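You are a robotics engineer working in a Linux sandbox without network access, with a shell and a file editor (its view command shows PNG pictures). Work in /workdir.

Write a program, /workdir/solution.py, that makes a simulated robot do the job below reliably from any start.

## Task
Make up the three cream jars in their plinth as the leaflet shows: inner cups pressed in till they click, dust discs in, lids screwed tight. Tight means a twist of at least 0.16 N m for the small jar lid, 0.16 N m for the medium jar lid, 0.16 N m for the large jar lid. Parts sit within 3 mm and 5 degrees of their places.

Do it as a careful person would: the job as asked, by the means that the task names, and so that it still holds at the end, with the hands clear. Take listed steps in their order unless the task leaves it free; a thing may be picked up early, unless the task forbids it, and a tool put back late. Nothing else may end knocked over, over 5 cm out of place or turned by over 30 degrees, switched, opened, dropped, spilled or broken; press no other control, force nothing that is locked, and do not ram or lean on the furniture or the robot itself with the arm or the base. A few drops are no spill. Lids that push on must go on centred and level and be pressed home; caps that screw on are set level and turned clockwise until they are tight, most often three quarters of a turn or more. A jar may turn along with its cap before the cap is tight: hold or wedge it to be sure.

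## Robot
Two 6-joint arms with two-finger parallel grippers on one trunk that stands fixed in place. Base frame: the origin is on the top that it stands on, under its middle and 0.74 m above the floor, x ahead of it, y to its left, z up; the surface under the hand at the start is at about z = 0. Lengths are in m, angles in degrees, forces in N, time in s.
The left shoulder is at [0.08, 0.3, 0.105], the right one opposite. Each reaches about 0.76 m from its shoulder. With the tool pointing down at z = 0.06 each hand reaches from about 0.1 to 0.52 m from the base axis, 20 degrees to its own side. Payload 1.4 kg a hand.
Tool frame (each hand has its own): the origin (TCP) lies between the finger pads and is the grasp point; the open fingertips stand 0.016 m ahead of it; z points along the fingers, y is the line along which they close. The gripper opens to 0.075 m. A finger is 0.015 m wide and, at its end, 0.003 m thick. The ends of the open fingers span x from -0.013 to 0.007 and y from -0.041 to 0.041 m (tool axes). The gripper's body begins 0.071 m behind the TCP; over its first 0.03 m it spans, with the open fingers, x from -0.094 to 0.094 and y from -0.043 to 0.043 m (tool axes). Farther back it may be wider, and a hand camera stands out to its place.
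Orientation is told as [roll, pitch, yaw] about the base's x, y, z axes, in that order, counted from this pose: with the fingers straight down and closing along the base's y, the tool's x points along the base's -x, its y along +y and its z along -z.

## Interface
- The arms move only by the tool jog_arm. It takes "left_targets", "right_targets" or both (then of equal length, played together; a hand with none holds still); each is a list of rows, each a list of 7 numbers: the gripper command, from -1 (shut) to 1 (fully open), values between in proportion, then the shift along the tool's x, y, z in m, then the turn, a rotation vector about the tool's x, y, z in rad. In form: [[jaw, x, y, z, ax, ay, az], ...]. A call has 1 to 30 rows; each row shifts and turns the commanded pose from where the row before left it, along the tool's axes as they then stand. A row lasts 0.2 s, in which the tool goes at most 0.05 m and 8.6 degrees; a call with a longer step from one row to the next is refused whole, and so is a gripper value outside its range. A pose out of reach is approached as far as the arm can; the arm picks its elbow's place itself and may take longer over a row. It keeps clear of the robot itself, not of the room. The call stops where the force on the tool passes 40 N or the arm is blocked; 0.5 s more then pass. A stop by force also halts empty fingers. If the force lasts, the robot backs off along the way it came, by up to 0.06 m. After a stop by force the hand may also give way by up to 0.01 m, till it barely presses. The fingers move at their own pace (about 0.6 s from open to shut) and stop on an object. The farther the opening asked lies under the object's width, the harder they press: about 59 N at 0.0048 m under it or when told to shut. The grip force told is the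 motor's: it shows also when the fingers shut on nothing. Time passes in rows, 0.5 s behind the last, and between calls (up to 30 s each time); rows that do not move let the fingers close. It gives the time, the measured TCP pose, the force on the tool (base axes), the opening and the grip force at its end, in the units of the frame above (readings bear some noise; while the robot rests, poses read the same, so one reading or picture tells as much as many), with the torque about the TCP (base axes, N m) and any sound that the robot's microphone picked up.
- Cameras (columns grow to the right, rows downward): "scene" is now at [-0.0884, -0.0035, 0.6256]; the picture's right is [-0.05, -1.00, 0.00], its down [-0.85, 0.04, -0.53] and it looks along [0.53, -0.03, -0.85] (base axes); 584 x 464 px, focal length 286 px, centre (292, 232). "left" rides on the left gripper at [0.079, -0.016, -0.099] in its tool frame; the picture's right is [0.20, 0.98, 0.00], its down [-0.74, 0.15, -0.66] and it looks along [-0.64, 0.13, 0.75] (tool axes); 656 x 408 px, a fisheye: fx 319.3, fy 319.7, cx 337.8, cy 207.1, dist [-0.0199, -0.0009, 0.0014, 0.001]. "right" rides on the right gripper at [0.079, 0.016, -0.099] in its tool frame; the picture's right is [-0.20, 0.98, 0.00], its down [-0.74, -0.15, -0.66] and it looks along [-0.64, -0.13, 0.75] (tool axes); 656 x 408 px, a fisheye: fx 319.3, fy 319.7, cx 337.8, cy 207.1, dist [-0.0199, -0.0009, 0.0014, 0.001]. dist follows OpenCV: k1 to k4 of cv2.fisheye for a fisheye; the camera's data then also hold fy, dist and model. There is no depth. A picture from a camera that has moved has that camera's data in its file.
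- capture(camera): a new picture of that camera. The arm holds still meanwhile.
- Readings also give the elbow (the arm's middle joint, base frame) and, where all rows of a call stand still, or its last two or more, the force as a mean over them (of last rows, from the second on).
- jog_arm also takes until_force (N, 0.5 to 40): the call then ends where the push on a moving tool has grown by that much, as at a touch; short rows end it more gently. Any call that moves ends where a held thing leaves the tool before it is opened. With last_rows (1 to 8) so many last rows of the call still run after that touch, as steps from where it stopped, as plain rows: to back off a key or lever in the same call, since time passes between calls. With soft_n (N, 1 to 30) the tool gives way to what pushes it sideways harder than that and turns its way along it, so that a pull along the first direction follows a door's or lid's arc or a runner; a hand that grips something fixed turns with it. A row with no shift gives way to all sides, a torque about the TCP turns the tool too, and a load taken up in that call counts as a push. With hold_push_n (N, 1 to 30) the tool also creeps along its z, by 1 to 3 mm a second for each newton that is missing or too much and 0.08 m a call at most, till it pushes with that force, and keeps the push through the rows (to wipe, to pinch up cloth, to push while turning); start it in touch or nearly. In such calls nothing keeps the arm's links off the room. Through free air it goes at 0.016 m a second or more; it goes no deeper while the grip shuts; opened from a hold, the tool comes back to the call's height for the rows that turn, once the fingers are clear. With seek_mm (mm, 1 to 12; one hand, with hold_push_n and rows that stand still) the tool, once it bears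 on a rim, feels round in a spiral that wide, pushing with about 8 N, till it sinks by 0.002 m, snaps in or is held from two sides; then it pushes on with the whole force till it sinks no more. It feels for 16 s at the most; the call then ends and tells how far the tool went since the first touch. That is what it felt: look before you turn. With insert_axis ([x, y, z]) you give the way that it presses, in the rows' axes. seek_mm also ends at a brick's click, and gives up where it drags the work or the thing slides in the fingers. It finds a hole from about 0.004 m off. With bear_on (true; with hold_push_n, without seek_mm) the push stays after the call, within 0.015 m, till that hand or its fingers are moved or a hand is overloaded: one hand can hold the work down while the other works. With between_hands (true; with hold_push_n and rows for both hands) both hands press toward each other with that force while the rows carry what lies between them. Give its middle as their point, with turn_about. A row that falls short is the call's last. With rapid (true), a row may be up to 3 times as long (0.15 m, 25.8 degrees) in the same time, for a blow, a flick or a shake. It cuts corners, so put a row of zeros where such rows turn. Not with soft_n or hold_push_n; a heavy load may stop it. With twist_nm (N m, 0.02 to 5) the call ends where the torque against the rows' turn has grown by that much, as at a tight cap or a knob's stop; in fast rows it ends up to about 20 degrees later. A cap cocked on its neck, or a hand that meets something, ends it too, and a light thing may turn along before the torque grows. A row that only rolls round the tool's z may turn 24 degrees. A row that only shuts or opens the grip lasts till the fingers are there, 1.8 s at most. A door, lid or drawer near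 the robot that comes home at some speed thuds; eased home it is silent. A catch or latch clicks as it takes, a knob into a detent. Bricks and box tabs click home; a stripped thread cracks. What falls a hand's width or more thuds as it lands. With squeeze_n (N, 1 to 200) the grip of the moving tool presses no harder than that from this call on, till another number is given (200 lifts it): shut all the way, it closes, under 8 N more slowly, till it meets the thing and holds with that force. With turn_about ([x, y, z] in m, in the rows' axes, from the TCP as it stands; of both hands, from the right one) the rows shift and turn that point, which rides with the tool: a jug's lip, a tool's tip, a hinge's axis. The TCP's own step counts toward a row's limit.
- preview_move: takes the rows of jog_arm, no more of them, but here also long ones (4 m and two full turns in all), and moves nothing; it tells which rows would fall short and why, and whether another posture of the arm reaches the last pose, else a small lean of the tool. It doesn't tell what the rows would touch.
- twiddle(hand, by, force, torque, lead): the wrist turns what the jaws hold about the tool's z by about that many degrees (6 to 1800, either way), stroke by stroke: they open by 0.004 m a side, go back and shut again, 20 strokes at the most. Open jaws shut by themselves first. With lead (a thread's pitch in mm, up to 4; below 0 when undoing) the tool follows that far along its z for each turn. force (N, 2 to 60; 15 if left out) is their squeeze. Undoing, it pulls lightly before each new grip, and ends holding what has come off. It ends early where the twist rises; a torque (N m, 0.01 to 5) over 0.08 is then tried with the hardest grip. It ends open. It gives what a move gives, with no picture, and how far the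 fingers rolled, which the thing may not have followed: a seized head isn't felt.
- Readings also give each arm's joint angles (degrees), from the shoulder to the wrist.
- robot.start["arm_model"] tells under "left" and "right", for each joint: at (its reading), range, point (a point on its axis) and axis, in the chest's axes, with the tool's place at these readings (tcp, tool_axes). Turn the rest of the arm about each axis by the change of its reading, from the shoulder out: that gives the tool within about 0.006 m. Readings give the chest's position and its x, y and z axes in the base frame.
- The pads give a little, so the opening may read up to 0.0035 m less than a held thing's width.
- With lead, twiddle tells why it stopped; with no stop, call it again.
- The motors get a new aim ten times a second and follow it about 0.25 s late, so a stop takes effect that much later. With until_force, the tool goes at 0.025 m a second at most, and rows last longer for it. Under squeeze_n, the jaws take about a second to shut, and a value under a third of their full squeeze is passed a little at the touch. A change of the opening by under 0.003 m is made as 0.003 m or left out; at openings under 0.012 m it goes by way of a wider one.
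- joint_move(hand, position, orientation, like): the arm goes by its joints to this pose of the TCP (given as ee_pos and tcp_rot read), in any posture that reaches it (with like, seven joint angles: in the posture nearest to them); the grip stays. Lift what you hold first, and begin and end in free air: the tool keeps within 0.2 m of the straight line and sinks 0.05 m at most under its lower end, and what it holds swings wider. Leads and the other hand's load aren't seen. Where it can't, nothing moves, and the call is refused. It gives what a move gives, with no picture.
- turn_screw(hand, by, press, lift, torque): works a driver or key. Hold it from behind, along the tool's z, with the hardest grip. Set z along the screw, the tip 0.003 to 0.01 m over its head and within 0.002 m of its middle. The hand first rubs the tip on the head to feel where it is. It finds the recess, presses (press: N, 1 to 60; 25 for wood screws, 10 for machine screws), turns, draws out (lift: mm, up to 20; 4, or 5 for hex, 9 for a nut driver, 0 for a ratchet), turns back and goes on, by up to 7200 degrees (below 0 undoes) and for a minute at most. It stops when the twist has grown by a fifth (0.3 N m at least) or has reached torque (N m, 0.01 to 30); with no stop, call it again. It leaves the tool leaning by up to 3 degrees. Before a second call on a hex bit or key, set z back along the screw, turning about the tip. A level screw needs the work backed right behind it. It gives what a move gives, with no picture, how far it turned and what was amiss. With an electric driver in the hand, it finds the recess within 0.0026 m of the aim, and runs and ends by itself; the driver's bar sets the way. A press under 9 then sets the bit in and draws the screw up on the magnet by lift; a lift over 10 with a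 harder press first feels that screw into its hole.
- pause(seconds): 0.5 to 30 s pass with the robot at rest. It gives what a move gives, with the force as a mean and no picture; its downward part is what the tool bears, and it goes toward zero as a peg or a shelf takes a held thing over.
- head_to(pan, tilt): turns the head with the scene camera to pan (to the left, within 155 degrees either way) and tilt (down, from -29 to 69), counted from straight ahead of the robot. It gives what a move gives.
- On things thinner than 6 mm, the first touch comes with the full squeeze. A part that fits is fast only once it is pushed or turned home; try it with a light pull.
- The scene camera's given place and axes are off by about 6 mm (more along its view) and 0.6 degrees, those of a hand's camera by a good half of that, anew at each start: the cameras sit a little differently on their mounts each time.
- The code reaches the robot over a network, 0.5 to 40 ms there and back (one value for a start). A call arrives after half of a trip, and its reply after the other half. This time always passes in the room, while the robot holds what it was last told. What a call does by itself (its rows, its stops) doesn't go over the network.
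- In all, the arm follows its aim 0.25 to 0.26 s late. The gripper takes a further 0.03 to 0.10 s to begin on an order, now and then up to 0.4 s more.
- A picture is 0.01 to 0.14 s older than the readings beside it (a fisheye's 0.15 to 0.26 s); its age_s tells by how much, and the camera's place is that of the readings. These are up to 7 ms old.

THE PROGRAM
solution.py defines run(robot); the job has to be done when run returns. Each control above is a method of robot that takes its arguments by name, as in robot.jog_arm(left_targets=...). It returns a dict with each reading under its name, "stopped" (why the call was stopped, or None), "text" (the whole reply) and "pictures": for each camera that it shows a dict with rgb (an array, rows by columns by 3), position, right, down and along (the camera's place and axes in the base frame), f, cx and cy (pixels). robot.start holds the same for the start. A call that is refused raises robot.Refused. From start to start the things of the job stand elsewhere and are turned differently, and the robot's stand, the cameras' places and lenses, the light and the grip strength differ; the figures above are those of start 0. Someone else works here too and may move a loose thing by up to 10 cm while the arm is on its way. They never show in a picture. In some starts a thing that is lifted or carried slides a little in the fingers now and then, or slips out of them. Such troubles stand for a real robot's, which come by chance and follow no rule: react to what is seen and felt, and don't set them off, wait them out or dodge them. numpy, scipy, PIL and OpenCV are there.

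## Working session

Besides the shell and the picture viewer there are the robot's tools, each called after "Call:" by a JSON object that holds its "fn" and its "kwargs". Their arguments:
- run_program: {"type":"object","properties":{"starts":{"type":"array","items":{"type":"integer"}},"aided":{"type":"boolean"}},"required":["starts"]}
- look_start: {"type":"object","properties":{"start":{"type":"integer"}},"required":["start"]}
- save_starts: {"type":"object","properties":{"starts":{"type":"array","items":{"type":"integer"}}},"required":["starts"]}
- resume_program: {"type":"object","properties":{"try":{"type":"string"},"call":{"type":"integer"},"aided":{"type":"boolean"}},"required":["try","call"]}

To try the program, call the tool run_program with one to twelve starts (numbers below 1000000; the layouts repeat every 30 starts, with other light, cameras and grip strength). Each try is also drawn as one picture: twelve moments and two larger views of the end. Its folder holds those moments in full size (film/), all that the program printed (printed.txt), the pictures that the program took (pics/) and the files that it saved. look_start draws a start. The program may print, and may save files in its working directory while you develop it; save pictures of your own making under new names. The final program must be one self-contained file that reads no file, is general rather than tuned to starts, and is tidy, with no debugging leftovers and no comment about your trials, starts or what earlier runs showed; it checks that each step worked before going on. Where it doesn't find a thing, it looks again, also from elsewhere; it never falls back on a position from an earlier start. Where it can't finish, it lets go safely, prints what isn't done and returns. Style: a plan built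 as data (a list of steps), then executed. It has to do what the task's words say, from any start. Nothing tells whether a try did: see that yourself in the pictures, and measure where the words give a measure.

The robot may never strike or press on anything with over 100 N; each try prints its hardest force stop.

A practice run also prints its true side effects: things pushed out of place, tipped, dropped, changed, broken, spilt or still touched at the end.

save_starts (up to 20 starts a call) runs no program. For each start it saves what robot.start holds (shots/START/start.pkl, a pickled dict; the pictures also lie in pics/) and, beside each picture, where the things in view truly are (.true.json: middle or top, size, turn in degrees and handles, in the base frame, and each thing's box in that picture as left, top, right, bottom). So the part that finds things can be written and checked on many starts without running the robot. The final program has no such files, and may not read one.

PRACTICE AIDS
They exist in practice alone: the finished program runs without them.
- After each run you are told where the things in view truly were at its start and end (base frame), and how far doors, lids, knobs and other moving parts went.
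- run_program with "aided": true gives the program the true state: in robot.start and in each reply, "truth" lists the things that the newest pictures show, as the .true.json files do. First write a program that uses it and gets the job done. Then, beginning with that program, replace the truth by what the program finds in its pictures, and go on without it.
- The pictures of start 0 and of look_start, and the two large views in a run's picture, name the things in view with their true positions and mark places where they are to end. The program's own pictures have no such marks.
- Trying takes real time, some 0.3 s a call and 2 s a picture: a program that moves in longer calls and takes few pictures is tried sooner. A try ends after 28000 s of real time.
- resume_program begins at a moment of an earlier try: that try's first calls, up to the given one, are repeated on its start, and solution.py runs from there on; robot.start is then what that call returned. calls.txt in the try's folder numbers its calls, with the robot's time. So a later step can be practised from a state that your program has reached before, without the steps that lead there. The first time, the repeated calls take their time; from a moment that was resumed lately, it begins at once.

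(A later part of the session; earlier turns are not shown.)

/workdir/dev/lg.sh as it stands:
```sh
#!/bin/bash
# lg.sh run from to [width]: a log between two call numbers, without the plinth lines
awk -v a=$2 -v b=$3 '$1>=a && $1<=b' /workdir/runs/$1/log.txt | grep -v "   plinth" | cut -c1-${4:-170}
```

Call:
{"fn": "run_program", "kwargs": {"starts": [60,61,62,63,64,65,66,67,68,69,70,71]}}

```text
start 60: the program ran to its end; ended at 1354 s after 1064 calls; force stops 0; side effects: none; picture: runs/031_start60/film.png
truly, at the start (base frame, m): small outer jar middle [0.176, 0.179, 0.023], turned 132.0 degrees; small dust disc middle [0.277, -0.178, 0.016], turned -53.0 degrees; medium outer jar middle [0.437, 0.176, 0.03], turned -159.0 degrees; medium dust disc middle [0.456, 0.05, 0.016], turned -158.0 degrees; large outer jar middle [0.272, 0.302, 0.031], turned -157.0 degrees; large dust disc middle [0.45, -0.161, 0.016], turned -65.0 degrees; small inner cup middle [0.454, 0.246, 0.025], turned 109.0 degrees; small jar lid middle [0.195, -0.305, 0.018], turned -171.0 degrees; medium inner cup middle [0.17, -0.059, 0.02], turned -12.0 degrees; medium jar lid middle [0.335, -0.281, 0.021], turned -90.0 degrees; large inner cup middle [0.195, -0.127, 0.027], turned 0.0 degrees; large jar lid middle [0.43, -0.348, 0.019], turned 0.0 degrees; teal t-shirt middle [0.447, 0.518, 0.044], its own corners (two of the hem, then the upper outer ends) [[0.353, 0.509, 0.004], [0.457, 0.537, 0.002], [0.366, 0.389, 0.012], [0.378, 0.577, 0.001]], the middle of its top edge [0.557, 0.485, 0.004], 12% lying open; jar plinth middle [0.343, -0.005, 0.02], turned -90.0 degrees; kit board middle [0.345, -0.005, 0.004], turned -90.0 degrees; cream jar leaflet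 middle [0.612, 0.005, 0.133], turned -90.0 degrees
truly, at the end (base frame, m): small outer jar middle [0.348, 0.079, 0.041], turned -91.0 degrees; medium outer jar middle [0.349, 0.003, 0.044], turned 90.0 degrees; large outer jar middle [0.348, -0.081, 0.045], turned 89.0 degrees; large dust disc middle [0.348, -0.081, 0.072], turned 28.0 degrees; small jar lid middle [0.348, 0.079, 0.064], turned 156.0 degrees; medium jar lid middle [0.349, 0.003, 0.069], turned -120.0 degrees; large inner cup middle [0.348, -0.081, 0.049], turned -99.0 degrees; large jar lid middle [0.348, -0.081, 0.072], turned -32.0 degrees; teal t-shirt middle [0.447, 0.518, 0.044], its own corners (two of the hem, then the upper outer ends) [[0.353, 0.509, 0.004], [0.457, 0.537, 0.002], [0.366, 0.389, 0.012], [0.378, 0.577, 0.001]], the middle of its top edge [0.557, 0.485, 0.004], 12% lying open
put on the small jar lid: it is out of reach
put on the small jar lid: the fingers met something on the way down
put on the small jar lid: the fingers met something on the way down
All three jars are made up.
calls 1064 time 1354 real 1919

start 61: the program ran to its end; ended at 1417 s after 1160 calls; force stops 0; side effects: none; picture: runs/031_start61/film.png
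truly, at the start (base frame, m): small outer jar middle [0.373, 0.349, 0.027], turned 10.0 degrees; small dust disc middle [0.235, -0.171, 0.016], turned 68.0 degrees; medium outer jar middle [0.453, 0.059, 0.03], turned 111.0 degrees; medium dust disc middle [0.331, -0.143, 0.016], turned 0.0 degrees; large outer jar middle [0.22, 0.341, 0.031], turned -80.0 degrees; large dust disc middle [0.442, -0.082, 0.016], turned -6.0 degrees; small inner cup middle [0.207, 0.122, 0.025], turned 144.0 degrees; small jar lid middle [0.197, -0.265, 0.019], turned 118.0 degrees; medium inner cup middle [0.088, -0.021, 0.02], turned 122.0 degrees; medium jar lid middle [0.336, -0.264, 0.021], turned 165.0 degrees; large inner cup middle [0.247, 0.035, 0.029], turned -105.0 degrees; large jar lid middle [0.458, -0.264, 0.021], turned 149.0 degrees; jar plinth middle [0.343, 0.045, 0.02], turned -90.0 degrees; cream jar leaflet middle [0.599, 0.107, 0.133], turned -89.0 degrees; kit board middle [0.345, 0.045, 0.004], turned -90.0 degrees; teal t-shirt middle [0.447, 0.568, 0.044], its own corners (two of the hem, then the upper outer ends) [[0.353, 0.559, 0.004], [0.457, 0.587, 0.002], [0.366, 0.439, 0.012], [0.378, 0.627, 0.001]], the middle of its top edge [0.557, 0.535, 0.004], 12% lying open
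truly, at the end (base frame, m): small outer jar middle [0.349, 0.129, 0.041], turned 0.0 degrees; medium outer jar middle [0.348, 0.053, 0.044], turned 90.0 degrees; large outer jar middle [0.348, -0.031, 0.045], turned 89.0 degrees; large dust disc middle [0.348, -0.031, 0.072], turned -10.0 degrees; small jar lid middle [0.349, 0.129, 0.064], turned 99.0 degrees; medium jar lid middle [0.348, 0.053, 0.069], turned 114.0 degrees; large inner cup middle [0.348, -0.031, 0.049], turned -5.0 degrees; large jar lid middle [0.348, -0.031, 0.072], turned 109.0 degrees; teal t-shirt middle [0.447, 0.568, 0.044], its own corners (two of the hem, then the upper outer ends) [[0.353, 0.559, 0.004], [0.457, 0.587, 0.002], [0.366, 0.439, 0.012], [0.378, 0.627, 0.001]], the middle of its top edge [0.557, 0.535, 0.004], 12% lying open
put on the small jar lid: the fingers met something on the way down
All three jars are made up.
calls 1160 time 1417 real 2017

start 62: the program ran to its end; ended at 1138 s after 911 calls; force stops 0; side effects: none; picture: runs/031_start62/film.png
truly, at the start (base frame, m): small outer jar middle [0.253, 0.264, 0.027], turned -1.0 degrees; small dust disc middle [0.143, -0.015, 0.008], turned 36.0 degrees; medium outer jar middle [0.453, 0.136, 0.03], turned -178.0 degrees; medium dust disc middle [0.449, -0.109, 0.016], turned 62.0 degrees; large outer jar middle [0.372, 0.316, 0.031], turned -61.0 degrees; large dust disc middle [0.361, -0.209, 0.016], turned -79.0 degrees; small inner cup middle [0.265, 0.12, 0.025], turned 69.0 degrees; small jar lid middle [0.196, -0.239, 0.018], turned 101.0 degrees; medium inner cup middle [0.251, -0.067, 0.028], turned 113.0 degrees; medium jar lid middle [0.521, -0.367, 0.013], turned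 -100.0 degrees; large inner cup middle [0.231, -0.139, 0.029], turned 103.0 degrees; large jar lid middle [0.387, -0.419, 0.013], turned 90.0 degrees; teal t-shirt middle [0.447, 0.518, 0.044], its own corners (two of the hem, then the upper outer ends) [[0.353, 0.509, 0.004], [0.457, 0.537, 0.002], [0.366, 0.389, 0.012], [0.378, 0.577, 0.001]], the middle of its top edge [0.557, 0.485, 0.004], 12% lying open; jar plinth middle [0.343, -0.005, 0.02], turned -90.0 degrees; kit board middle [0.345, -0.005, 0.004], turned -90.0 degrees; cream jar leaflet middle [0.603, -0.034, 0.133], turned -89.0 degrees
truly, at the end (base frame, m): small outer jar middle [0.348, 0.079, 0.041], turned 0.0 degrees; medium outer jar middle [0.348, 0.003, 0.044], turned -91.0 degrees; medium dust disc middle [0.348, 0.004, 0.069], turned 109.0 degrees; large outer jar middle [0.348, -0.081, 0.045], turned 89.0 degrees; large dust disc middle [0.348, -0.081, 0.072], turned -135.0 degrees; small jar lid middle [0.348, 0.079, 0.064], turned 112.0 degrees; medium inner cup middle [0.348, 0.003, 0.047], turned 19.0 degrees; medium jar lid middle [0.348, 0.003, 0.069], turned -156.0 degrees; large inner cup middle [0.348, -0.081, 0.049], turned 93.0 degrees; large jar lid middle [0.348, -0.081, 0.072], turned 69.0 degrees; teal t-shirt middle [0.447, 0.518, 0.044], its own corners (two of the hem, then the upper outer ends) [[0.353, 0.509, 0.004], [0.457, 0.537, 0.002], [0.366, 0.389, 0.012], [0.378, 0.577, 0.001]], the middle of its top edge [0.557, 0.485, 0.004], 12% lying open
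All three jars are made up.
calls 911 time 1138 real 1677

start 63: the program ran to its end; ended at 1174 s after 977 calls; force stops 0; side effects: none; picture: runs/031_start63/film.png
truly, at the start (base frame, m): small outer jar middle [0.242, 0.212, 0.027], turned 124.0 degrees; small dust disc middle [0.156, -0.323, 0.008], turned 35.0 degrees; medium outer jar middle [0.44, 0.096, 0.03], turned 148.0 degrees; medium dust disc middle [0.455, -0.229, 0.016], turned -156.0 degrees; large outer jar middle [0.275, 0.1, 0.031], turned 86.0 degrees; large dust disc middle [0.434, -0.31, 0.016], turned -169.0 degrees; small inner cup middle [0.259, 0.006, 0.025], turned 34.0 degrees; small jar lid middle [0.26, -0.429, 0.021], turned 73.0 degrees; medium inner cup middle [0.23, -0.173, 0.028], turned 37.0 degrees; medium jar lid middle [0.507, -0.403, 0.017], turned -69.0 degrees; large inner cup middle [0.149, -0.089, 0.021], turned 88.0 degrees; large jar lid middle [0.376, -0.431, 0.021], turned 30.0 degrees; teal t-shirt middle [0.447, 0.418, 0.044], its own corners (two of the hem, then the upper outer ends) [[0.353, 0.409, 0.004], [0.457, 0.437, 0.002], [0.366, 0.289, 0.012], [0.378, 0.477, 0.001]], the middle of its top edge [0.557, 0.385, 0.004], 12% lying open; jar plinth middle [0.343, -0.105, 0.02], turned -90.0 degrees; kit board middle [0.345, -0.105, 0.004], turned -90.0 degrees; cream jar leaflet middle [0.612, -0.103, 0.133], turned -90.0 degrees
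truly, at the end (base frame, m): small outer jar middle [0.348, -0.021, 0.041], turned 89.0 degrees; small dust disc middle [0.347, -0.021, 0.064], turned 37.0 degrees; medium outer jar middle [0.348, -0.097, 0.044], turned -1.0 degrees; medium dust disc middle [0.348, -0.097, 0.069], turned -151.0 degrees; large outer jar middle [0.348, -0.181, 0.045], turned 0.0 degrees; large dust disc middle [0.348, -0.181, 0.072], turned -158.0 degrees; small inner cup middle [0.348, -0.021, 0.045], turned -45.0 degrees; small jar lid middle [0.348, -0.021, 0.064], turned 78.0 degrees; medium inner cup middle [0.348, -0.097, 0.047], turned 37.0 degrees; medium jar lid middle [0.348, -0.097, 0.069], turned -85.0 degrees; large jar lid middle [0.348, -0.181, 0.072], turned -11.0 degrees; teal t-shirt middle [0.447, 0.418, 0.044], its own corners (two of the hem, then the upper outer ends) [[0.353, 0.409, 0.004], [0.457, 0.437, 0.002], [0.366, 0.289, 0.012], [0.378, 0.477, 0.001]], the middle of its top edge [0.557, 0.385, 0.004], 12% lying open; jar plinth middle [0.343, -0.105, 0.02], turned -90.0 degrees; kit board middle [0.345, -0.105, 0.004], turned -90.0 degrees
put in the small dust disc: it is out of reach
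All three jars are made up.
calls 977 time 1174 real 1790

start 64: the program ran to its end; ended at 1228 s after 943 calls; force stops 0; side effects: none; picture: runs/031_start64/film.png
truly, at the start (base frame, m): small outer jar middle [0.209, 0.188, 0.027], turned -79.0 degrees; small dust disc middle [0.232, -0.126, 0.016], turned -91.0 degrees; medium outer jar middle [0.455, 0.138, 0.03], turned 173.0 degrees; medium dust disc middle [0.443, -0.146, 0.016], turned 92.0 degrees; large outer jar middle [0.354, 0.23, 0.031], turned 62.0 degrees; large dust disc middle [0.467, -0.27, 0.016], turned -77.0 degrees; small inner cup middle [0.218, 0.091, 0.025], turned -62.0 degrees; small jar lid middle [0.192, -0.329, 0.018], turned -112.0 degrees; medium inner cup middle [0.19, -0.01, 0.024], turned 103.0 degrees; medium jar lid middle [0.348, -0.398, 0.019], turned 93.0 degrees; large inner cup middle [0.118, -0.116, 0.021], turned -118.0 degrees; large jar lid middle [0.429, -0.406, 0.018], turned -51.0 degrees; teal t-shirt middle [0.447, 0.468, 0.044], its own corners (two of the hem, then the upper outer ends) [[0.353, 0.459, 0.004], [0.457, 0.487, 0.002], [0.366, 0.339, 0.012], [0.378, 0.527, 0.001]], the middle of its top edge [0.557, 0.435, 0.004], 12% lying open; jar plinth middle [0.343, -0.055, 0.02], turned -90.0 degrees; kit board middle [0.345, -0.055, 0.004], turned -90.0 degrees; cream jar leaflet middle [0.62, 0.052, 0.133], turned -89.0 degrees
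truly, at the end (base frame, m): small outer jar middle [0.348, 0.029, 0.041], turned -91.0 degrees; medium outer jar middle [0.348, -0.047, 0.044], turned 0.0 degrees; medium dust disc middle [0.348, -0.048, 0.069], turned 46.0 degrees; large outer jar middle [0.348, -0.131, 0.045], turned -90.0 degrees; large dust disc middle [0.349, -0.131, 0.072], turned 30.0 degrees; small jar lid middle [0.348, 0.029, 0.064], turned -87.0 degrees; medium inner cup middle [0.348, -0.047, 0.047], turned 19.0 degrees; medium jar lid middle [0.348, -0.047, 0.069], turned 85.0 degrees; large inner cup middle [0.348, -0.131, 0.049], turned -167.0 degrees; large jar lid middle [0.348, -0.131, 0.072], turned -81.0 degrees; teal t-shirt middle [0.447, 0.468, 0.044], its own corners (two of the hem, then the upper outer ends) [[0.353, 0.459, 0.004], [0.457, 0.487, 0.002], [0.366, 0.339, 0.012], [0.378, 0.527, 0.001]], the middle of its top edge [0.557, 0.435, 0.004], 12% lying open
All three jars are made up.
calls 943 time 1228 real 1787

start 65: the program ran to its end; ended at 1378 s after 1097 calls; force stops 0; side effects: none; picture: runs/031_start65/film.png
truly, at the start (base frame, m): small outer jar middle [0.227, 0.223, 0.027], turned 21.0 degrees; small dust disc middle [0.145, 0.004, 0.008], turned -157.0 degrees; medium outer jar middle [0.438, -0.021, 0.03], turned 0.0 degrees; medium dust disc middle [0.343, -0.157, 0.016], turned -174.0 degrees; large outer jar middle [0.334, 0.314, 0.031], turned 139.0 degrees; large dust disc middle [0.428, -0.13, 0.016], turned -112.0 degrees; small inner cup middle [0.221, 0.127, 0.025], turned -76.0 degrees; small jar lid middle [0.213, -0.283, 0.019], turned 148.0 degrees; medium inner cup middle [0.185, -0.134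, 0.023], turned -114.0 degrees; medium jar lid middle [0.462, -0.322, 0.013], turned -58.0 degrees; large inner cup middle [0.254, -0.058, 0.029], turned 26.0 degrees; large jar lid middle [0.388, -0.232, 0.021], turned 28.0 degrees; jar plinth middle [0.343, 0.045, 0.02], turned -90.0 degrees; kit board middle [0.345, 0.045, 0.004], turned -90.0 degrees; teal t-shirt middle [0.447, 0.568, 0.044], its own corners (two of the hem, then the upper outer ends) [[0.353, 0.559, 0.004], [0.457, 0.587, 0.002], [0.366, 0.439, 0.012], [0.378, 0.627, 0.001]], the middle of its top edge [0.557, 0.535, 0.004], 12% lying open; cream jar leaflet middle [0.62, 0.068, 0.133], turned -91.0 degrees
truly, at the end (base frame, m): small outer jar middle [0.348, 0.129, 0.041], turned -1.0 degrees; medium outer jar middle [0.348, 0.053, 0.044], turned -1.0 degrees; large outer jar middle [0.348, -0.031, 0.045], turned 90.0 degrees; large dust disc middle [0.348, -0.03, 0.072], turned -166.0 degrees; small jar lid middle [0.348, 0.129, 0.064], turned -163.0 degrees; medium jar lid middle [0.348, 0.053, 0.069], turned -38.0 degrees; large inner cup middle [0.348, -0.031, 0.049], turned 106.0 degrees; large jar lid middle [0.348, -0.031, 0.072], turned -20.0 degrees; teal t-shirt middle [0.447, 0.568, 0.044], its own corners (two of the hem, then the upper outer ends) [[0.353, 0.559, 0.004], [0.457, 0.587, 0.002], [0.366, 0.439, 0.012], [0.378, 0.627, 0.001]], the middle of its top edge [0.557, 0.535, 0.004], 12% lying open
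All three jars are made up.
calls 1097 time 1378 real 1990

start 66: the program ran to its end; ended at 1123 s after 880 calls; force stops 0; side effects: none; picture: runs/031_start66/film.png
truly, at the start (base frame, m): small outer jar middle [0.089, 0.1, 0.019], turned -51.0 degrees; small dust disc middle [0.131, -0.128, 0.008], turned -102.0 degrees; medium outer jar middle [0.461, 0.052, 0.03], turned -98.0 degrees; medium dust disc middle [0.44, -0.057, 0.016], turned 9.0 degrees; large outer jar middle [0.377, 0.177, 0.031], turned -18.0 degrees; large dust disc middle [0.4, -0.225, 0.016], turned 173.0 degrees; small inner cup middle [0.249, 0.031, 0.025], turned -90.0 degrees; small jar lid middle [0.251, -0.399, 0.018], turned 94.0 degrees; medium inner cup middle [0.12, -0.038, 0.02], turned 127.0 degrees; medium jar lid middle [0.32, -0.413, 0.017], turned -116.0 degrees; large inner cup middle [0.192, -0.224, 0.026], turned 128.0 degrees; large jar lid middle [0.419, -0.405, 0.018], turned -73.0 degrees; teal t-shirt middle [0.447, 0.468, 0.044], its own corners (two of the hem, then the upper outer ends) [[0.353, 0.459, 0.004], [0.457, 0.487, 0.002], [0.366, 0.339, 0.012], [0.378, 0.527, 0.001]], the middle of its top edge [0.557, 0.435, 0.004], 12% lying open; jar plinth middle [0.343, -0.055, 0.02], turned -90.0 degrees; kit board middle [0.345, -0.055, 0.004], turned -90.0 degrees; cream jar leaflet middle [0.612, -0.051, 0.133], turned -90.0 degrees
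truly, at the end (base frame, m): small outer jar middle [0.348, 0.029, 0.041], turned -91.0 degrees; medium outer jar middle [0.348, -0.047, 0.044], turned 180.0 degrees; medium dust disc middle [0.347, -0.047, 0.069], turned 52.0 degrees; large outer jar middle [0.348, -0.131, 0.045], turned 179.0 degrees; small inner cup middle [0.348, 0.029, 0.045], turned 161.0 degrees; small jar lid middle [0.348, 0.029, 0.064], turned 94.0 degrees; medium inner cup middle [0.348, -0.047, 0.047], turned 89.0 degrees; medium jar lid middle [0.348, -0.047, 0.069], turned -116.0 degrees; large inner cup middle [0.348, -0.131, 0.049], turned 161.0 degrees; large jar lid middle [0.348, -0.131, 0.072], turned -104.0 degrees; teal t-shirt middle [0.447, 0.468, 0.044], its own corners (two of the hem, then the upper outer ends) [[0.353, 0.459, 0.004], [0.457, 0.487, 0.002], [0.366, 0.339, 0.012], [0.378, 0.527, 0.001]], the middle of its top edge [0.557, 0.435, 0.004], 12% lying open
All three jars are made up.
calls 880 time 1123 real 1689

start 67: the program ran to its end; ended at 1278 s after 1009 calls; force stops 0; side effects: none; picture: runs/031_start67/film.png
truly, at the start (base frame, m): small outer jar middle [0.258, 0.301, 0.027], turned 4.0 degrees; small dust disc middle [0.094, -0.155, 0.008], turned 112.0 degrees; medium outer jar middle [0.435, 0.18, 0.03], turned 25.0 degrees; medium dust disc middle [0.331, -0.143, 0.016], turned 0.0 degrees; large outer jar middle [0.25, 0.435, 0.023], turned 39.0 degrees; large dust disc middle [0.471, -0.04, 0.016], turned -177.0 degrees; small inner cup middle [0.222, 0.149, 0.025], turned -70.0 degrees; small jar lid middle [0.23, -0.214, 0.021], turned -14.0 degrees; medium inner cup middle [0.238, 0.013, 0.028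], turned 85.0 degrees; medium jar lid middle [0.444, -0.248, 0.021], turned 117.0 degrees; large inner cup middle [0.112, -0.05, 0.021], turned 87.0 degrees; large jar lid middle [0.354, -0.311, 0.017], turned -16.0 degrees; jar plinth middle [0.343, 0.045, 0.02], turned -90.0 degrees; kit board middle [0.345, 0.045, 0.004], turned -90.0 degrees; teal t-shirt middle [0.447, 0.568, 0.044], its own corners (two of the hem, then the upper outer ends) [[0.353, 0.559, 0.004], [0.457, 0.587, 0.002], [0.366, 0.439, 0.012], [0.378, 0.627, 0.001]], the middle of its top edge [0.557, 0.535, 0.004], 12% lying open; cream jar leaflet middle [0.608, 0.045, 0.133], turned -90.0 degrees
truly, at the end (base frame, m): small outer jar middle [0.348, 0.129, 0.041], turned -1.0 degrees; medium outer jar middle [0.348, 0.053, 0.044], turned 90.0 degrees; large outer jar middle [0.348, -0.031, 0.045], turned 180.0 degrees; large dust disc middle [0.347, -0.03, 0.072], turned -73.0 degrees; small jar lid middle [0.348, 0.129, 0.064], turned -65.0 degrees; medium jar lid middle [0.348, 0.053, 0.069], turned 117.0 degrees; large inner cup middle [0.348, -0.031, 0.049], turned -54.0 degrees; large jar lid middle [0.348, -0.031, 0.072], turned -47.0 degrees; teal t-shirt middle [0.447, 0.568, 0.044], its own corners (two of the hem, then the upper outer ends) [[0.353, 0.559, 0.004], [0.457, 0.587, 0.002], [0.366, 0.439, 0.012], [0.378, 0.627, 0.001]], the middle of its top edge [0.557, 0.535, 0.004], 12% lying open
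All three jars are made up.
calls 1009 time 1278 real 1868

start 68: the program ran to its end; ended at 1178 s after 957 calls; force stops 0; side effects: none; picture: runs/031_start68/film.png
truly, at the start (base frame, m): small outer jar middle [0.161, 0.203, 0.027], turned 76.0 degrees; small dust disc middle [0.042, -0.095, 0.008], turned 150.0 degrees; medium outer jar middle [0.314, 0.194, 0.03], turned 145.0 degrees; medium dust disc middle [0.281, -0.193, 0.016], turned 0.0 degrees; large outer jar middle [0.332, 0.287, 0.031], turned 133.0 degrees; large dust disc middle [0.391, -0.143, 0.016], turned 134.0 degrees; small inner cup middle [0.213, 0.122, 0.025], turned -164.0 degrees; small jar lid middle [0.147, -0.254, 0.019], turned 54.0 degrees; medium inner cup middle [0.163, -0.009, 0.028], turned -135.0 degrees; medium jar lid middle [0.394, -0.243, 0.021], turned 13.0 degrees; large inner cup middle [0.138, -0.085, 0.025], turned -70.0 degrees; large jar lid middle [0.406, -0.336, 0.021], turned 45.0 degrees; teal t-shirt middle [0.397, 0.518, 0.044], its own corners (two of the hem, then the upper outer ends) [[0.303, 0.509, 0.004], [0.407, 0.537, 0.002], [0.316, 0.389, 0.012], [0.328, 0.577, 0.001]], the middle of its top edge [0.507, 0.485, 0.004], 12% lying open; cream jar leaflet middle [0.56, -0.014, 0.133], turned -89.0 degrees; jar plinth middle [0.293, -0.005, 0.02], turned -90.0 degrees; kit board middle [0.295, -0.005, 0.004], turned -90.0 degrees
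truly, at the end (base frame, m): small outer jar middle [0.298, 0.079, 0.041], turned 89.0 degrees; medium outer jar middle [0.298, 0.003, 0.044], turned 90.0 degrees; medium dust disc middle [0.298, 0.003, 0.069], turned 50.0 degrees; large outer jar middle [0.298, -0.081, 0.045], turned 89.0 degrees; large dust disc middle [0.298, -0.081, 0.072], turned -142.0 degrees; small jar lid middle [0.298, 0.079, 0.064], turned -21.0 degrees; medium inner cup middle [0.298, 0.003, 0.047], turned -159.0 degrees; medium jar lid middle [0.298, 0.003, 0.069], turned -28.0 degrees; large inner cup middle [0.298, -0.081, 0.049], turned -98.0 degrees; large jar lid middle [0.298, -0.081, 0.072], turned 15.0 degrees; teal t-shirt middle [0.397, 0.518, 0.044], its own corners (two of the hem, then the upper outer ends) [[0.303, 0.509, 0.004], [0.407, 0.537, 0.002], [0.316, 0.389, 0.012], [0.328, 0.577, 0.001]], the middle of its top edge [0.507, 0.485, 0.004], 12% lying open
All three jars are made up.
calls 957 time 1178 real 1748

start 69: the program ran to its end; ended at 1079 s after 840 calls; force stops 0; side effects: none; picture: runs/031_start69/film.png
truly, at the start (base frame, m): small outer jar middle [0.362, 0.247, 0.027], turned -7.0 degrees; small dust disc middle [0.15, -0.148, 0.008], turned 4.0 degrees; medium outer jar middle [0.438, -0.032, 0.03], turned 111.0 degrees; medium dust disc middle [0.435, -0.16, 0.016], turned -167.0 degrees; large outer jar middle [0.275, 0.287, 0.03], turned -36.0 degrees; large dust disc middle [0.424, -0.234, 0.016], turned 27.0 degrees; small inner cup middle [0.251, 0.011, 0.025], turned -149.0 degrees; small jar lid middle [0.269, -0.4, 0.018], turned 165.0 degrees; medium inner cup middle [0.072, -0.146, 0.02],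 turned 126.0 degrees; medium jar lid middle [0.32, -0.311, 0.021], turned -84.0 degrees; large inner cup middle [0.169, -0.008, 0.021], turned -106.0 degrees; large jar lid middle [0.35, -0.407, 0.018], turned -81.0 degrees; teal t-shirt middle [0.447, 0.468, 0.044], its own corners (two of the hem, then the upper outer ends) [[0.353, 0.459, 0.004], [0.457, 0.487, 0.002], [0.366, 0.339, 0.012], [0.378, 0.527, 0.001]], the middle of its top edge [0.557, 0.435, 0.004], 12% lying open; jar plinth middle [0.343, -0.055, 0.02], turned -90.0 degrees; kit board middle [0.345, -0.055, 0.004], turned -90.0 degrees; cream jar leaflet middle [0.615, -0.082, 0.133], turned -91.0 degrees
truly, at the end (base frame, m): small outer jar middle [0.348, 0.029, 0.041], turned -89.0 degrees; medium outer jar middle [0.348, -0.047, 0.044], turned 179.0 degrees; medium dust disc middle [0.348, -0.047, 0.069], turned -142.0 degrees; large outer jar middle [0.348, -0.131, 0.045], turned -91.0 degrees; large dust disc middle [0.348, -0.131, 0.072], turned 30.0 degrees; small jar lid middle [0.348, 0.029, 0.064], turned 177.0 degrees; medium inner cup middle [0.348, -0.047, 0.047], turned 55.0 degrees; medium jar lid middle [0.348, -0.047, 0.069], turned -126.0 degrees; large inner cup middle [0.348, -0.131, 0.049], turned -158.0 degrees; large jar lid middle [0.348, -0.131, 0.072], turned -102.0 degrees; teal t-shirt middle [0.447, 0.468, 0.044], its own corners (two of the hem, then the upper outer ends) [[0.353, 0.459, 0.004], [0.457, 0.487, 0.002], [0.366, 0.339, 0.012], [0.378, 0.527, 0.001]], the middle of its top edge [0.557, 0.435, 0.004], 12% lying open
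All three jars are made up.
calls 840 time 1079 real 1631

start 70: the program ran to its end; ended at 1164 s after 919 calls; force stops 0; side effects: none; picture: runs/031_start70/film.png
truly, at the start (base frame, m): small outer jar middle [0.201, 0.147, 0.027], turned 1.0 degrees; small dust disc middle [0.102, -0.118, 0.008], turned -89.0 degrees; medium outer jar middle [0.374, 0.206, 0.03], turned 47.0 degrees; medium dust disc middle [0.277, -0.224, 0.016], turned 165.0 degrees; large outer jar middle [0.255, 0.389, 0.023], turned 114.0 degrees; large dust disc middle [0.404, -0.169, 0.016], turned -69.0 degrees; small inner cup middle [0.199, 0.081, 0.025], turned -90.0 degrees; small jar lid middle [0.172, -0.309, 0.021], turned -161.0 degrees; medium inner cup middle [0.184, 0.019, 0.028], turned -26.0 degrees; medium jar lid middle [0.276, -0.329, 0.021], turned -77.0 degrees; large inner cup middle [-0.017, -0.121, 0.021], turned 23.0 degrees; large jar lid middle [0.419, -0.315, 0.021], turned 79.0 degrees; teal t-shirt middle [0.397, 0.518, 0.044], its own corners (two of the hem, then the upper outer ends) [[0.303, 0.509, 0.004], [0.407, 0.537, 0.002], [0.316, 0.389, 0.012], [0.328, 0.577, 0.001]], the middle of its top edge [0.507, 0.485, 0.004], 12% lying open; jar plinth middle [0.293, -0.005, 0.02], turned -90.0 degrees; cream jar leaflet middle [0.555, 0.005, 0.133], turned -89.0 degrees; kit board middle [0.295, -0.005, 0.004], turned -90.0 degrees
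truly, at the end (base frame, m): small outer jar middle [0.298, 0.079, 0.041], turned 90.0 degrees; medium outer jar middle [0.298, 0.003, 0.044], turned -1.0 degrees; medium dust disc middle [0.298, 0.003, 0.069], turned -156.0 degrees; large outer jar middle [0.297, -0.082, 0.045], turned 90.0 degrees; large dust disc middle [0.297, -0.082, 0.072], turned -138.0 degrees; small jar lid middle [0.298, 0.079, 0.064], turned -100.0 degrees; medium inner cup middle [0.298, 0.003, 0.047], turned -6.0 degrees; medium jar lid middle [0.298, 0.003, 0.069], turned -108.0 degrees; large inner cup middle [0.297, -0.082, 0.049], turned -116.0 degrees; large jar lid middle [0.297, -0.082, 0.072], turned 71.0 degrees; teal t-shirt middle [0.397, 0.518, 0.044], its own corners (two of the hem, then the upper outer ends) [[0.303, 0.509, 0.004], [0.407, 0.537, 0.002], [0.316, 0.389, 0.012], [0.328, 0.577, 0.001]], the middle of its top edge [0.507, 0.485, 0.004], 12% lying open
All three jars are made up.
calls 919 time 1164 real 1712

start 71: the program ran to its end; ended at 1230 s after 964 calls; force stops 0; side effects: none; picture: runs/031_start71/film.png
truly, at the start (base frame, m): small outer jar middle [0.234, 0.33, 0.027], turned -144.0 degrees; small dust disc middle [0.239, -0.113, 0.016], turned -80.0 degrees; medium outer jar middle [0.45, 0.258, 0.03], turned -39.0 degrees; medium dust disc middle [0.468, -0.119, 0.016], turned 165.0 degrees; large outer jar middle [0.348, 0.303, 0.031], turned 81.0 degrees; large dust disc middle [0.359, -0.129, 0.016], turned 125.0 degrees; small inner cup middle [0.256, 0.194, 0.025], turned -28.0 degrees; small jar lid middle [0.193, -0.238, 0.018], turned -37.0 degrees; medium inner cup middle [0.245, 0.079, 0.028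], turned 84.0 degrees; medium jar lid middle [0.434, -0.364, 0.013], turned -59.0 degrees; large inner cup middle [0.217, -0.011, 0.029], turned -19.0 degrees; large jar lid middle [0.483, -0.243, 0.021], turned 120.0 degrees; jar plinth middle [0.343, 0.045, 0.02], turned -90.0 degrees; kit board middle [0.345, 0.045, 0.004], turned -90.0 degrees; teal t-shirt middle [0.447, 0.568, 0.044], its own corners (two of the hem, then the upper outer ends) [[0.353, 0.559, 0.004], [0.457, 0.587, 0.002], [0.366, 0.439, 0.012], [0.378, 0.627, 0.001]], the middle of its top edge [0.557, 0.535, 0.004], 12% lying open; cream jar leaflet middle [0.613, 0.082, 0.133], turned -90.0 degrees
truly, at the end (base frame, m): small outer jar middle [0.348, 0.129, 0.041], turned -180.0 degrees; medium outer jar middle [0.348, 0.053, 0.044], turned -90.0 degrees; large outer jar middle [0.348, -0.031, 0.045], turned -91.0 degrees; large dust disc middle [0.347, -0.031, 0.072], turned 147.0 degrees; small jar lid middle [0.348, 0.129, 0.064], turned -35.0 degrees; medium jar lid middle [0.348, 0.053, 0.069], turned -69.0 degrees; large inner cup middle [0.348, -0.031, 0.049], turned 71.0 degrees; large jar lid middle [0.348, -0.031, 0.072], turned 80.0 degrees; teal t-shirt middle [0.447, 0.568, 0.044], its own corners (two of the hem, then the upper outer ends) [[0.353, 0.559, 0.004], [0.457, 0.587, 0.002], [0.366, 0.439, 0.012], [0.378, 0.627, 0.001]], the middle of its top edge [0.557, 0.535, 0.004], 12% lying open
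All three jars are made up.
calls 964 time 1230 real 1843
```

```bash
cd /workdir; for s in 60 61 63; do echo == $s; grep -n -B7 -A3 "TROUBLE" runs/031_start$s/log.txt | grep -v "   plinth" | cut -c1-200 | head -50; done; python3 dev/stats.py 031
```

```text
== 60
294-680 812   seated disc [-1.1  0.4] h1.0 t0.4 s0.86/88 
295-680 812 DONE put in the small dust disc real 1062
296-680 812 STEP put on the small jar lid
297-680 812   choose small jar lid [ 199.2 -302.5   19.4] t20 ['left'] ('right', 'pitch 8', 0.06)
298-685 823   survey ['mlid', 'slid'] none []
299-685 823   choose small jar lid [ 199.  -300.    18.2] t16 ['left'] ('right', 'pitch 0', 0.06)
300-690 830   poise True small jar lid [ 199.4 -299.3   20.1] t18 s0.87/78 
301:690 830   take TROUBLE it is out of reach
302-693 832   choose small jar lid [ 199.4 -299.3   20.1] t18 ['left'] ('right', 'pitch 8', 0.06)
304-698 841   survey ['slid'] none []
--
313-708 850   unsettled [  2.1  -4.5 -21.6] 2.4
314-709 851    ! jog_arm  ["right row 1 (row 1: the arm would meet the robot's body; short by 0.003 m and 0.0 degrees)"] {'until_force': 10}
315-710 852    ! jog_arm  ["right row 1 (row 1: the arm would meet the robot's body; short by 0.004 m and 0.0 degrees)"] {'until_force': 10}
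316-711 852    ! jog_arm  ["right row 1 (row 1: the arm would meet the robot's body; short by 0.004 m and 0.0 degrees)"] {'until_force': 10}
317-712 853    ! jog_arm  ["right row 1 (row 1: the arm would meet the robot's body; short by 0.003 m and 0.0 degrees)"] {'until_force': 10}
318-713 854    ! jog_arm  ["right row 1 (row 1: the arm would meet the robot's body; short by 0.004 m and 0.0 degrees)"] {'until_force': 10}
319-714 855    ! jog_arm  ["right row 1 (row 1: the arm would meet the robot's body; short by 0.004 m and 0.0 degrees)"] {'until_force': 10}
320:717 857   take TROUBLE the fingers met something on the way down
321-720 864   choose small jar lid [ 199.2 -300.1   20.1] t17 ['left'] ('right', 'pitch 16', 0.06)
322-724 870   survey ['slid', 'mlid'] none []
323-724 870   choose small jar lid [ 199.3 -300.1   17.4] t15 ['left'] ('right', 'pitch 8', 0.06)
--
331-734 878   unsettled [  2.4   2.2 -21.9] 3.9
332-735 879    ! jog_arm  ["right row 4 (row 4: the arm would meet the robot's body; short by 0.003 m and 0.0 degrees)"] {'until_force': 10}
333-736 880    ! jog_arm  ["right row 1 (row 1: the arm would meet the robot's body; short by 0.003 m and 0.0 degrees)"] {'until_force': 10}
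334-737 881    ! jog_arm  ["right row 3 (row 3: the arm would meet the robot's body; short by 0.003 m and 0.0 degrees)"] {'until_force': 10}
335-738 882    ! jog_arm  ["right row 1 (row 1: the arm would meet the robot's body; short by 0.004 m and 0.0 degrees)"] {'until_force': 10}
336-739 883    ! jog_arm  ["right row 1 (row 1: the arm would meet the robot's body; short by 0.003 m and 0.0 degrees)"] {'until_force': 10}
337-740 883    ! jog_arm  ["right row 1 (row 1: the arm would meet the robot's body; short by 0.003 m and 0.0 degrees)"] {'until_force': 10}
338:743 886   take TROUBLE the fingers met something on the way down
339-745 888   choose small jar lid [ 200.1 -299.6   18.8] t16 ['left'] ('right', 'pitch 24', 0.06)
340-749 893   survey ['slid', 'mlid'] none []
341-749 893   choose small jar lid [ 199.1 -300.    17.4] t16 ['left'] ('right', 'pitch 24', 0.06)
== 61
341-784 912   unsettled [  4.1  -0.3 -24.2] 3.8
342-785 913    ! jog_arm  ["right row 2 (row 2: the arm would meet the robot's body; short by 0.003 m and 0.0 degrees)"] {'until_force': 10}
343-786 914    ! jog_arm  ["right row 2 (row 2: the arm would meet the robot's body; short by 0.004 m and 0.0 degrees)"] {'until_force': 10}
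344-787 915    ! jog_arm  ["right row 1 (row 1: the arm would meet the robot's body; short by 0.004 m and 0.0 degrees)"] {'until_force': 10}
345-788 915    ! jog_arm  ["right row 1 (row 1: the arm would meet the robot's body; short by 0.004 m and 0.0 degrees)"] {'until_force': 10}
346-789 916    ! jog_arm  ["right row 1 (row 1: the arm would meet the robot's body; short by 0.003 m and 0.0 degrees)"] {'until_force': 10}
347-790 917    ! jog_arm  ["right row 1 (row 1: the arm would meet the robot's body; short by 0.003 m and 0.0 degrees)"] {'until_force': 10}
348:793 919   take TROUBLE the fingers met something on the way down
349-793 919   choose small jar lid [ 202.6 -257.9   20.5] t17 ['left'] ('right', 'pitch 0', 0.06)
350-797 927   survey ['slid'] none []
351-797 927   choose small jar lid [ 201.7 -257.8   19.3] t16 ['left'] ('right', 'pitch 0', 0.06)
== 63
245-564 642 DONE put in the medium dust disc real 870
246-564 642 STEP put in the small dust disc
247-564 642   choose small dust disc [ 161.8 -315.1    8.7] t4 ['right', 'left'] ('right', 'pitch 11', 0.020499999999999997)
249-567 647   survey ['sdisc', 'slid'] none []
250-567 647   choose small dust disc [ 160.5 -316.2    7.6] t1 ['right', 'left'] ('right', 'pitch 8', 0.020499999999999997)
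251-572 656   poise True small dust disc [ 159.5 -315.1    8.2] t0 s0.81/78 
252:572 656   take TROUBLE it is out of reach
253-575 658   choose small dust disc [ 159.5 -315.1    8.2] t0 ['right', 'left'] ('right', 'pitch 29', 0.020499999999999997)
255-579 663   survey ['sdisc', 'slid'] none []
lower jar {1: 31, 2: 5}
lower cup {1: 36}
lower disc {1: 35, 2: 1}
lower lid {1: 31, 2: 4, 4: 1}
seat jar none 0 of 36 | off,h,tilt min [ 0.2 -1.2  0. ] mean [ 0.7 -0.3  0.6] max [1.4 1.  1.5] support min 0.68
seat cup none 0 of 36 | off,h,tilt min [0.1 0.1 0.1] mean [0.5 1.3 0.6] max [1.2 2.2 1.9] support min 0.78
seat cup* none 0 of 36 | off,h,tilt min [ 0.  -1.4  0.1] mean [0.6 0.3 0.5] max [1.7 2.  1.4] support min 0.81
seat disc none 0 of 36 | off,h,tilt min [ 0.  -3.2  0.1] mean [0.7 0.3 1.2] max [1.8 1.8 3.9] support min 0.58
seat lid none 0 of 36 | off,h,tilt min [0.1 0.  0.3] mean [1.  2.7 0.9] max [2.5 5.  2.5] support min 0.49
seat lid* none 0 of 36 | off,h,tilt min [ 0.1 -0.6  0. ] mean [0.5 0.3 0.4] max [1.1 1.3 1.4] support min 0.63
clicks Counter({'24': 29, '28': 7})
{'DISALLOWED': 3, 'grip False': 1, 'poise False': 4, 'set down': 41, 'unsettled': 53, 'take: it is out of reach': 2, 'take: the fingers met something on the way down': 3}
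```

View /workdir/runs/031_start60/film.png

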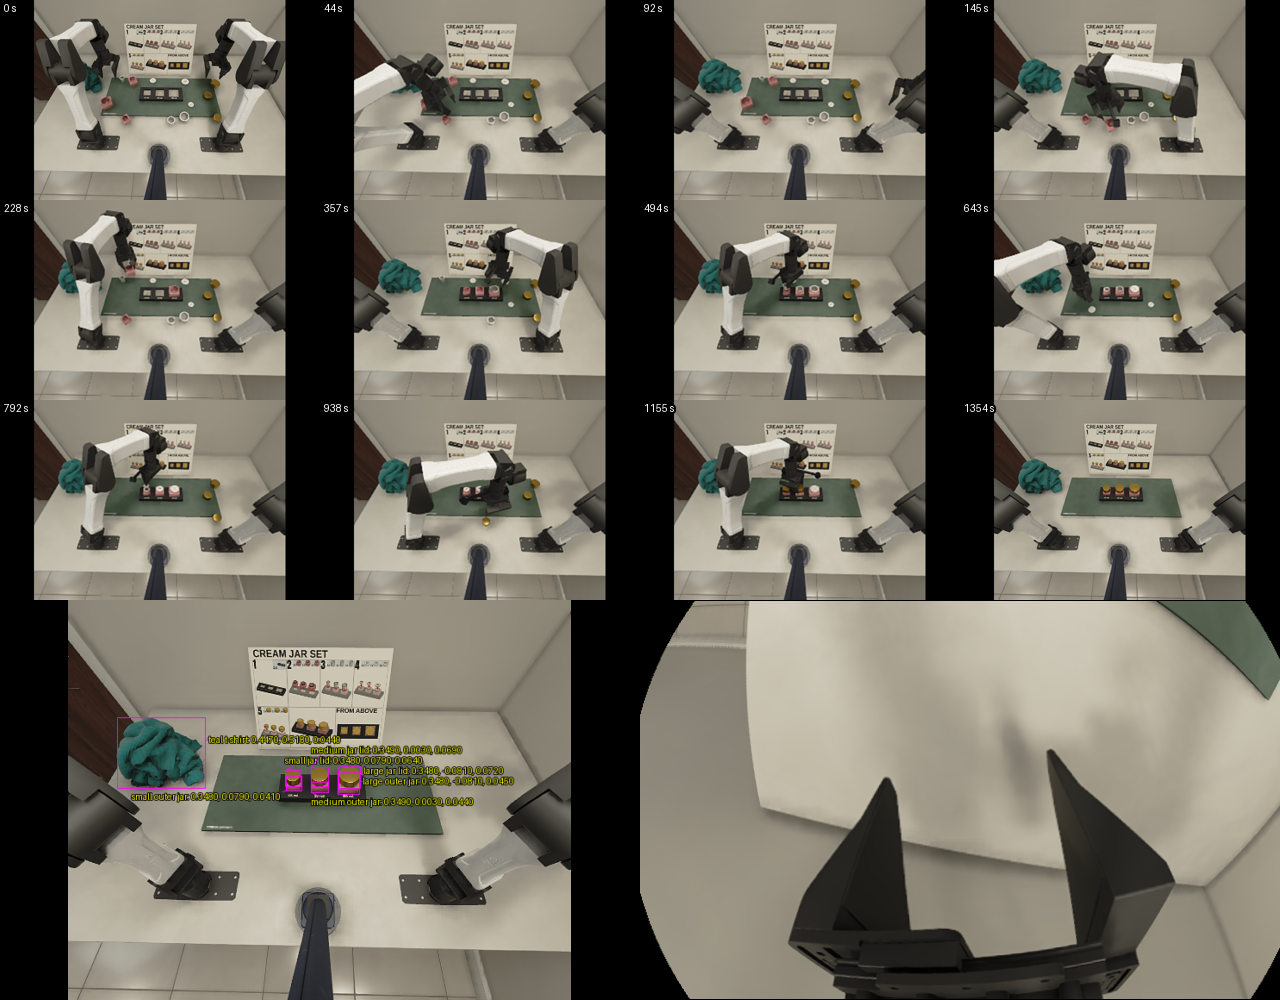

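```bash
cd /workdir; bash dev/lg.sh 031_start60 685 760 190 | grep -v "until_force"; echo; bash dev/lg.sh 031_start61 760 812 190 | grep -v until_force; echo;  bash dev/lg.sh 031_start63 564 600 190; sed -n '700,708p' runs/031_start60/calls.txt | cut -c1-400; ls runs/031_start60; ls dev
```

```text
685 823   survey ['mlid', 'slid'] none []
685 823   choose small jar lid [ 199.  -300.    18.2] t16 ['left'] ('right', 'pitch 0', 0.06)
690 830   poise True small jar lid [ 199.4 -299.3   20.1] t18 s0.87/78 
690 830   take TROUBLE it is out of reach
693 832   choose small jar lid [ 199.4 -299.3   20.1] t18 ['left'] ('right', 'pitch 8', 0.06)
698 841   survey ['slid'] none []
698 841   choose small jar lid [ 198.7 -299.8   19.2] t17 ['left'] ('right', 'pitch 8', 0.06)
701 845    ! jog_arm  ["right row 4 (row 4: the arm would meet the robot's body; short by 0.006 m and 2.0 degrees)"] {}
703 846   poise True small jar lid [ 199.2 -300.1   20.1] t17 s0.81/71 
704 847    ! jog_arm  ["right row 1 (row 1: the arm would meet the robot's body; short by 0.011 m and 1.0 degrees)"] {}
705 848    ! jog_arm  ["right row 1 (row 1: the arm would meet the robot's body; short by 0.021 m and 2.0 degrees)"] {}
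706 849    ! jog_arm  ["right row 1 (row 1: the arm would meet the robot's body; short by 0.022 m and 2.0 degrees)"] {}
707 850    ! jog_arm  ["right row 1 (row 1: the arm would meet the robot's body; short by 0.023 m and 2.0 degrees)"] {}
708 850    ! jog_arm  ["right: row 1 (row 1: the arm would meet the robot's body; short by 0.02 m and 2.0 degrees)"] {}
708 850   unsettled [  2.1  -4.5 -21.6] 2.4
717 857   take TROUBLE the fingers met something on the way down
720 864   choose small jar lid [ 199.2 -300.1   20.1] t17 ['left'] ('right', 'pitch 16', 0.06)
724 870   survey ['slid', 'mlid'] none []
724 870   choose small jar lid [ 199.3 -300.1   17.4] t15 ['left'] ('right', 'pitch 8', 0.06)
727 873    ! jog_arm  ["right: row 4 (row 4: the arm would meet the robot's body; short by 0.01 m and 3.0 degrees)"] {}
729 874   poise True small jar lid [ 200.1 -299.6   18.8] t16 s0.79/72 
730 875    ! jog_arm  ["right row 1 (row 1: the arm would meet the robot's body; short by 0.011 m and 2.0 degrees)"] {}
731 876    ! jog_arm  ["right row 1 (row 1: the arm would meet the robot's body; short by 0.022 m and 4.0 degrees)"] {}
732 876    ! jog_arm  ["right row 1 (row 1: the arm would meet the robot's body; short by 0.024 m and 4.0 degrees)"] {}
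733 877    ! jog_arm  ["right row 1 (row 1: the arm would meet the robot's body; short by 0.022 m and 4.0 degrees)"] {}
734 878    ! jog_arm  ["right row 1 (row 1: the arm would meet the robot's body; short by 0.024 m and 4.0 degrees)"] {}
734 878   unsettled [  2.4   2.2 -21.9] 3.9
743 886   take TROUBLE the fingers met something on the way down
745 888   choose small jar lid [ 200.1 -299.6   18.8] t16 ['left'] ('right', 'pitch 24', 0.06)
749 893   survey ['slid', 'mlid'] none []
749 893   choose small jar lid [ 199.1 -300.    17.4] t16 ['left'] ('right', 'pitch 24', 0.06)
754 898   poise True small jar lid [ 197.5 -296.9   20.9] t12 s0.81/59 
759 902   unsettled [-1.6  0.6 -0.4] 0.1

761 883   lower True disc [0. 0. 0.] [ 0.4  0.4 -0.8] l p[357.6 136.4  80.9] ff10.2 q6 1 room 12 F[1.9, -0.83, 5.17] M-0.03 w2.7
766 887   released l p[358.7 135.6 107.4] ff0.1 q6 1 room 6 F[-2.3, 0.3, -1.8] M0.0 w14.6
769 889   seated disc [-1.1  0.7] h1.5 t1.5 s0.86/88 
769 889 DONE put in the small dust disc real 1156
769 889 STEP put on the small jar lid
769 889   choose small jar lid [ 202.1 -261.2   18.4] t17 ['left'] ('right', 'pitch 0', 0.06)
774 903   survey ['mlid', 'slid'] none []
774 903   choose small jar lid [ 202.1 -257.9   18.9] t17 ['left'] ('right', 'pitch 0', 0.06)
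777 908    ! jog_arm  ["right row 4 (row 4: the arm would meet the robot's body; short by 0.011 m and 4.0 degrees)"] {}
779 908   poise True small jar lid [ 202.6 -257.9   20.5] t17 s0.85/78 
780 909    ! jog_arm  ["right row 1 (row 1: the arm would meet the robot's body; short by 0.011 m and 2.0 degrees)"] {}
781 910    ! jog_arm  ["right row 1 (row 1: the arm would meet the robot's body; short by 0.025 m and 4.0 degrees)"] {}
782 911    ! jog_arm  ["right row 1 (row 1: the arm would meet the robot's body; short by 0.025 m and 4.0 degrees)"] {}
783 912    ! jog_arm  ["right row 1 (row 1: the arm would meet the robot's body; short by 0.024 m and 4.0 degrees)"] {}
784 912    ! jog_arm  ["right row 1 (row 1: the arm would meet the robot's body; short by 0.026 m and 4.0 degrees)"] {}
784 912   unsettled [  4.1  -0.3 -24.2] 3.8
793 919   take TROUBLE the fingers met something on the way down
793 919   choose small jar lid [ 202.6 -257.9   20.5] t17 ['left'] ('right', 'pitch 0', 0.06)
797 927   survey ['slid'] none []
797 927   choose small jar lid [ 201.7 -257.8   19.3] t16 ['left'] ('right', 'pitch 0', 0.06)
802 931   poise True small jar lid [ 202.5 -258.    20.3] t18 s0.85/76 
806 937   shut r p[ 198.1 -257.5   31. ] ff32.1 q6 -36 room 6 F[0.01, -0.28, 0.38] M0.0 w41.0
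810 940   grip True s0.66/46 [-1.3  0.6 23.2] [-0.5 -2. ] w41.0

564 642   seated disc [-0.6  0.1] h0.6 t1.0 s0.82/76 
564 642 DONE put in the medium dust disc real 870
564 642 STEP put in the small dust disc
564 642   choose small dust disc [ 161.8 -315.1    8.7] t4 ['right', 'left'] ('right', 'pitch 11', 0.020499999999999997)
567 647   survey ['sdisc', 'slid'] none []
567 647   choose small dust disc [ 160.5 -316.2    7.6] t1 ['right', 'left'] ('right', 'pitch 8', 0.020499999999999997)
572 656   poise True small dust disc [ 159.5 -315.1    8.2] t0 s0.81/78 
572 656   take TROUBLE it is out of reach
575 658   choose small dust disc [ 159.5 -315.1    8.2] t0 ['right', 'left'] ('right', 'pitch 29', 0.020499999999999997)
579 663   survey ['sdisc', 'slid'] none []
579 663   choose small dust disc [ 160.6 -316.3    7.3] t2 ['right', 'left'] ('right', 'pitch 12', 0.05)
581 665   DISALLOWED right [ 161.2 -317.9   17.9] right hand would fall short: row 2, 3, 4, 5, 6 (row 2: the arm would meet the robot's body; short by 0.01 m and 8.0 degrees; another posture
581 665   choose small dust disc [ 160.6 -316.3    7.3] t2 ['right', 'left'] ('right', 'pitch 29', 0.020499999999999997)
586 671   poise True small dust disc [ 157.6 -316.4    9.1] t1 s0.82/73 
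596 679   unsettled [ 2.1  1.2 -1.6] 1.0
597 682   shut r p[ 154.5 -316.8   29.3] ff19.1 q6 34 room 3 F[3.59, 0.55, 11.12] M0.09 w2.4
700 843.9 s preview_move
701 845.4 s jog_arm
702 846.4 s pause
703 846.4 s capture
704 847.2 s jog_arm
705 848.0 s jog_arm
706 848.7 s jog_arm
707 849.5 s jog_arm
708 850.2 s jog_arm
calls.txt
film
film.png
log.txt
pics
printed.txt
solution.py
states.pkl
v0839_seated.jpg
v0984_grip.jpg
v0989_grip.jpg
v0994_grip.jpg
__pycache__
ba.py
c1.py
c2.py
cal.pkl
chains.pkl
ck_lid0.pkl
ck_lid1.pkl
ck_lid2.pkl
dims.py
drop.py
exp_preview.py
exp_preview2.py
exp_preview3.py
exp_preview4.py
exp_text.py
f1.py
f2.py
f3.py
f_eyes_old.py
fing.npy
fit0.py
fit1.py
fr.py
g1.py
g2.py
gather.py
h1.py
k1.py
k2.py
kin.py
lg.sh
lib0.py
m1.py
m2.py
mont.py
oracle.pkl
p2.py
p3.py
p4.py
pic.py
q1.py
q2.py
q3.py
q4.py
s0.py
s1.py
s2.py
s3.py
s4.py
states.py
stats.py
sub.py
t1.py
t2.py
trace.py
v1.py
v2.py
v3.py
v4.py
v5.py
v6.py
v7.py
v8.py
v9.py
x.py
```

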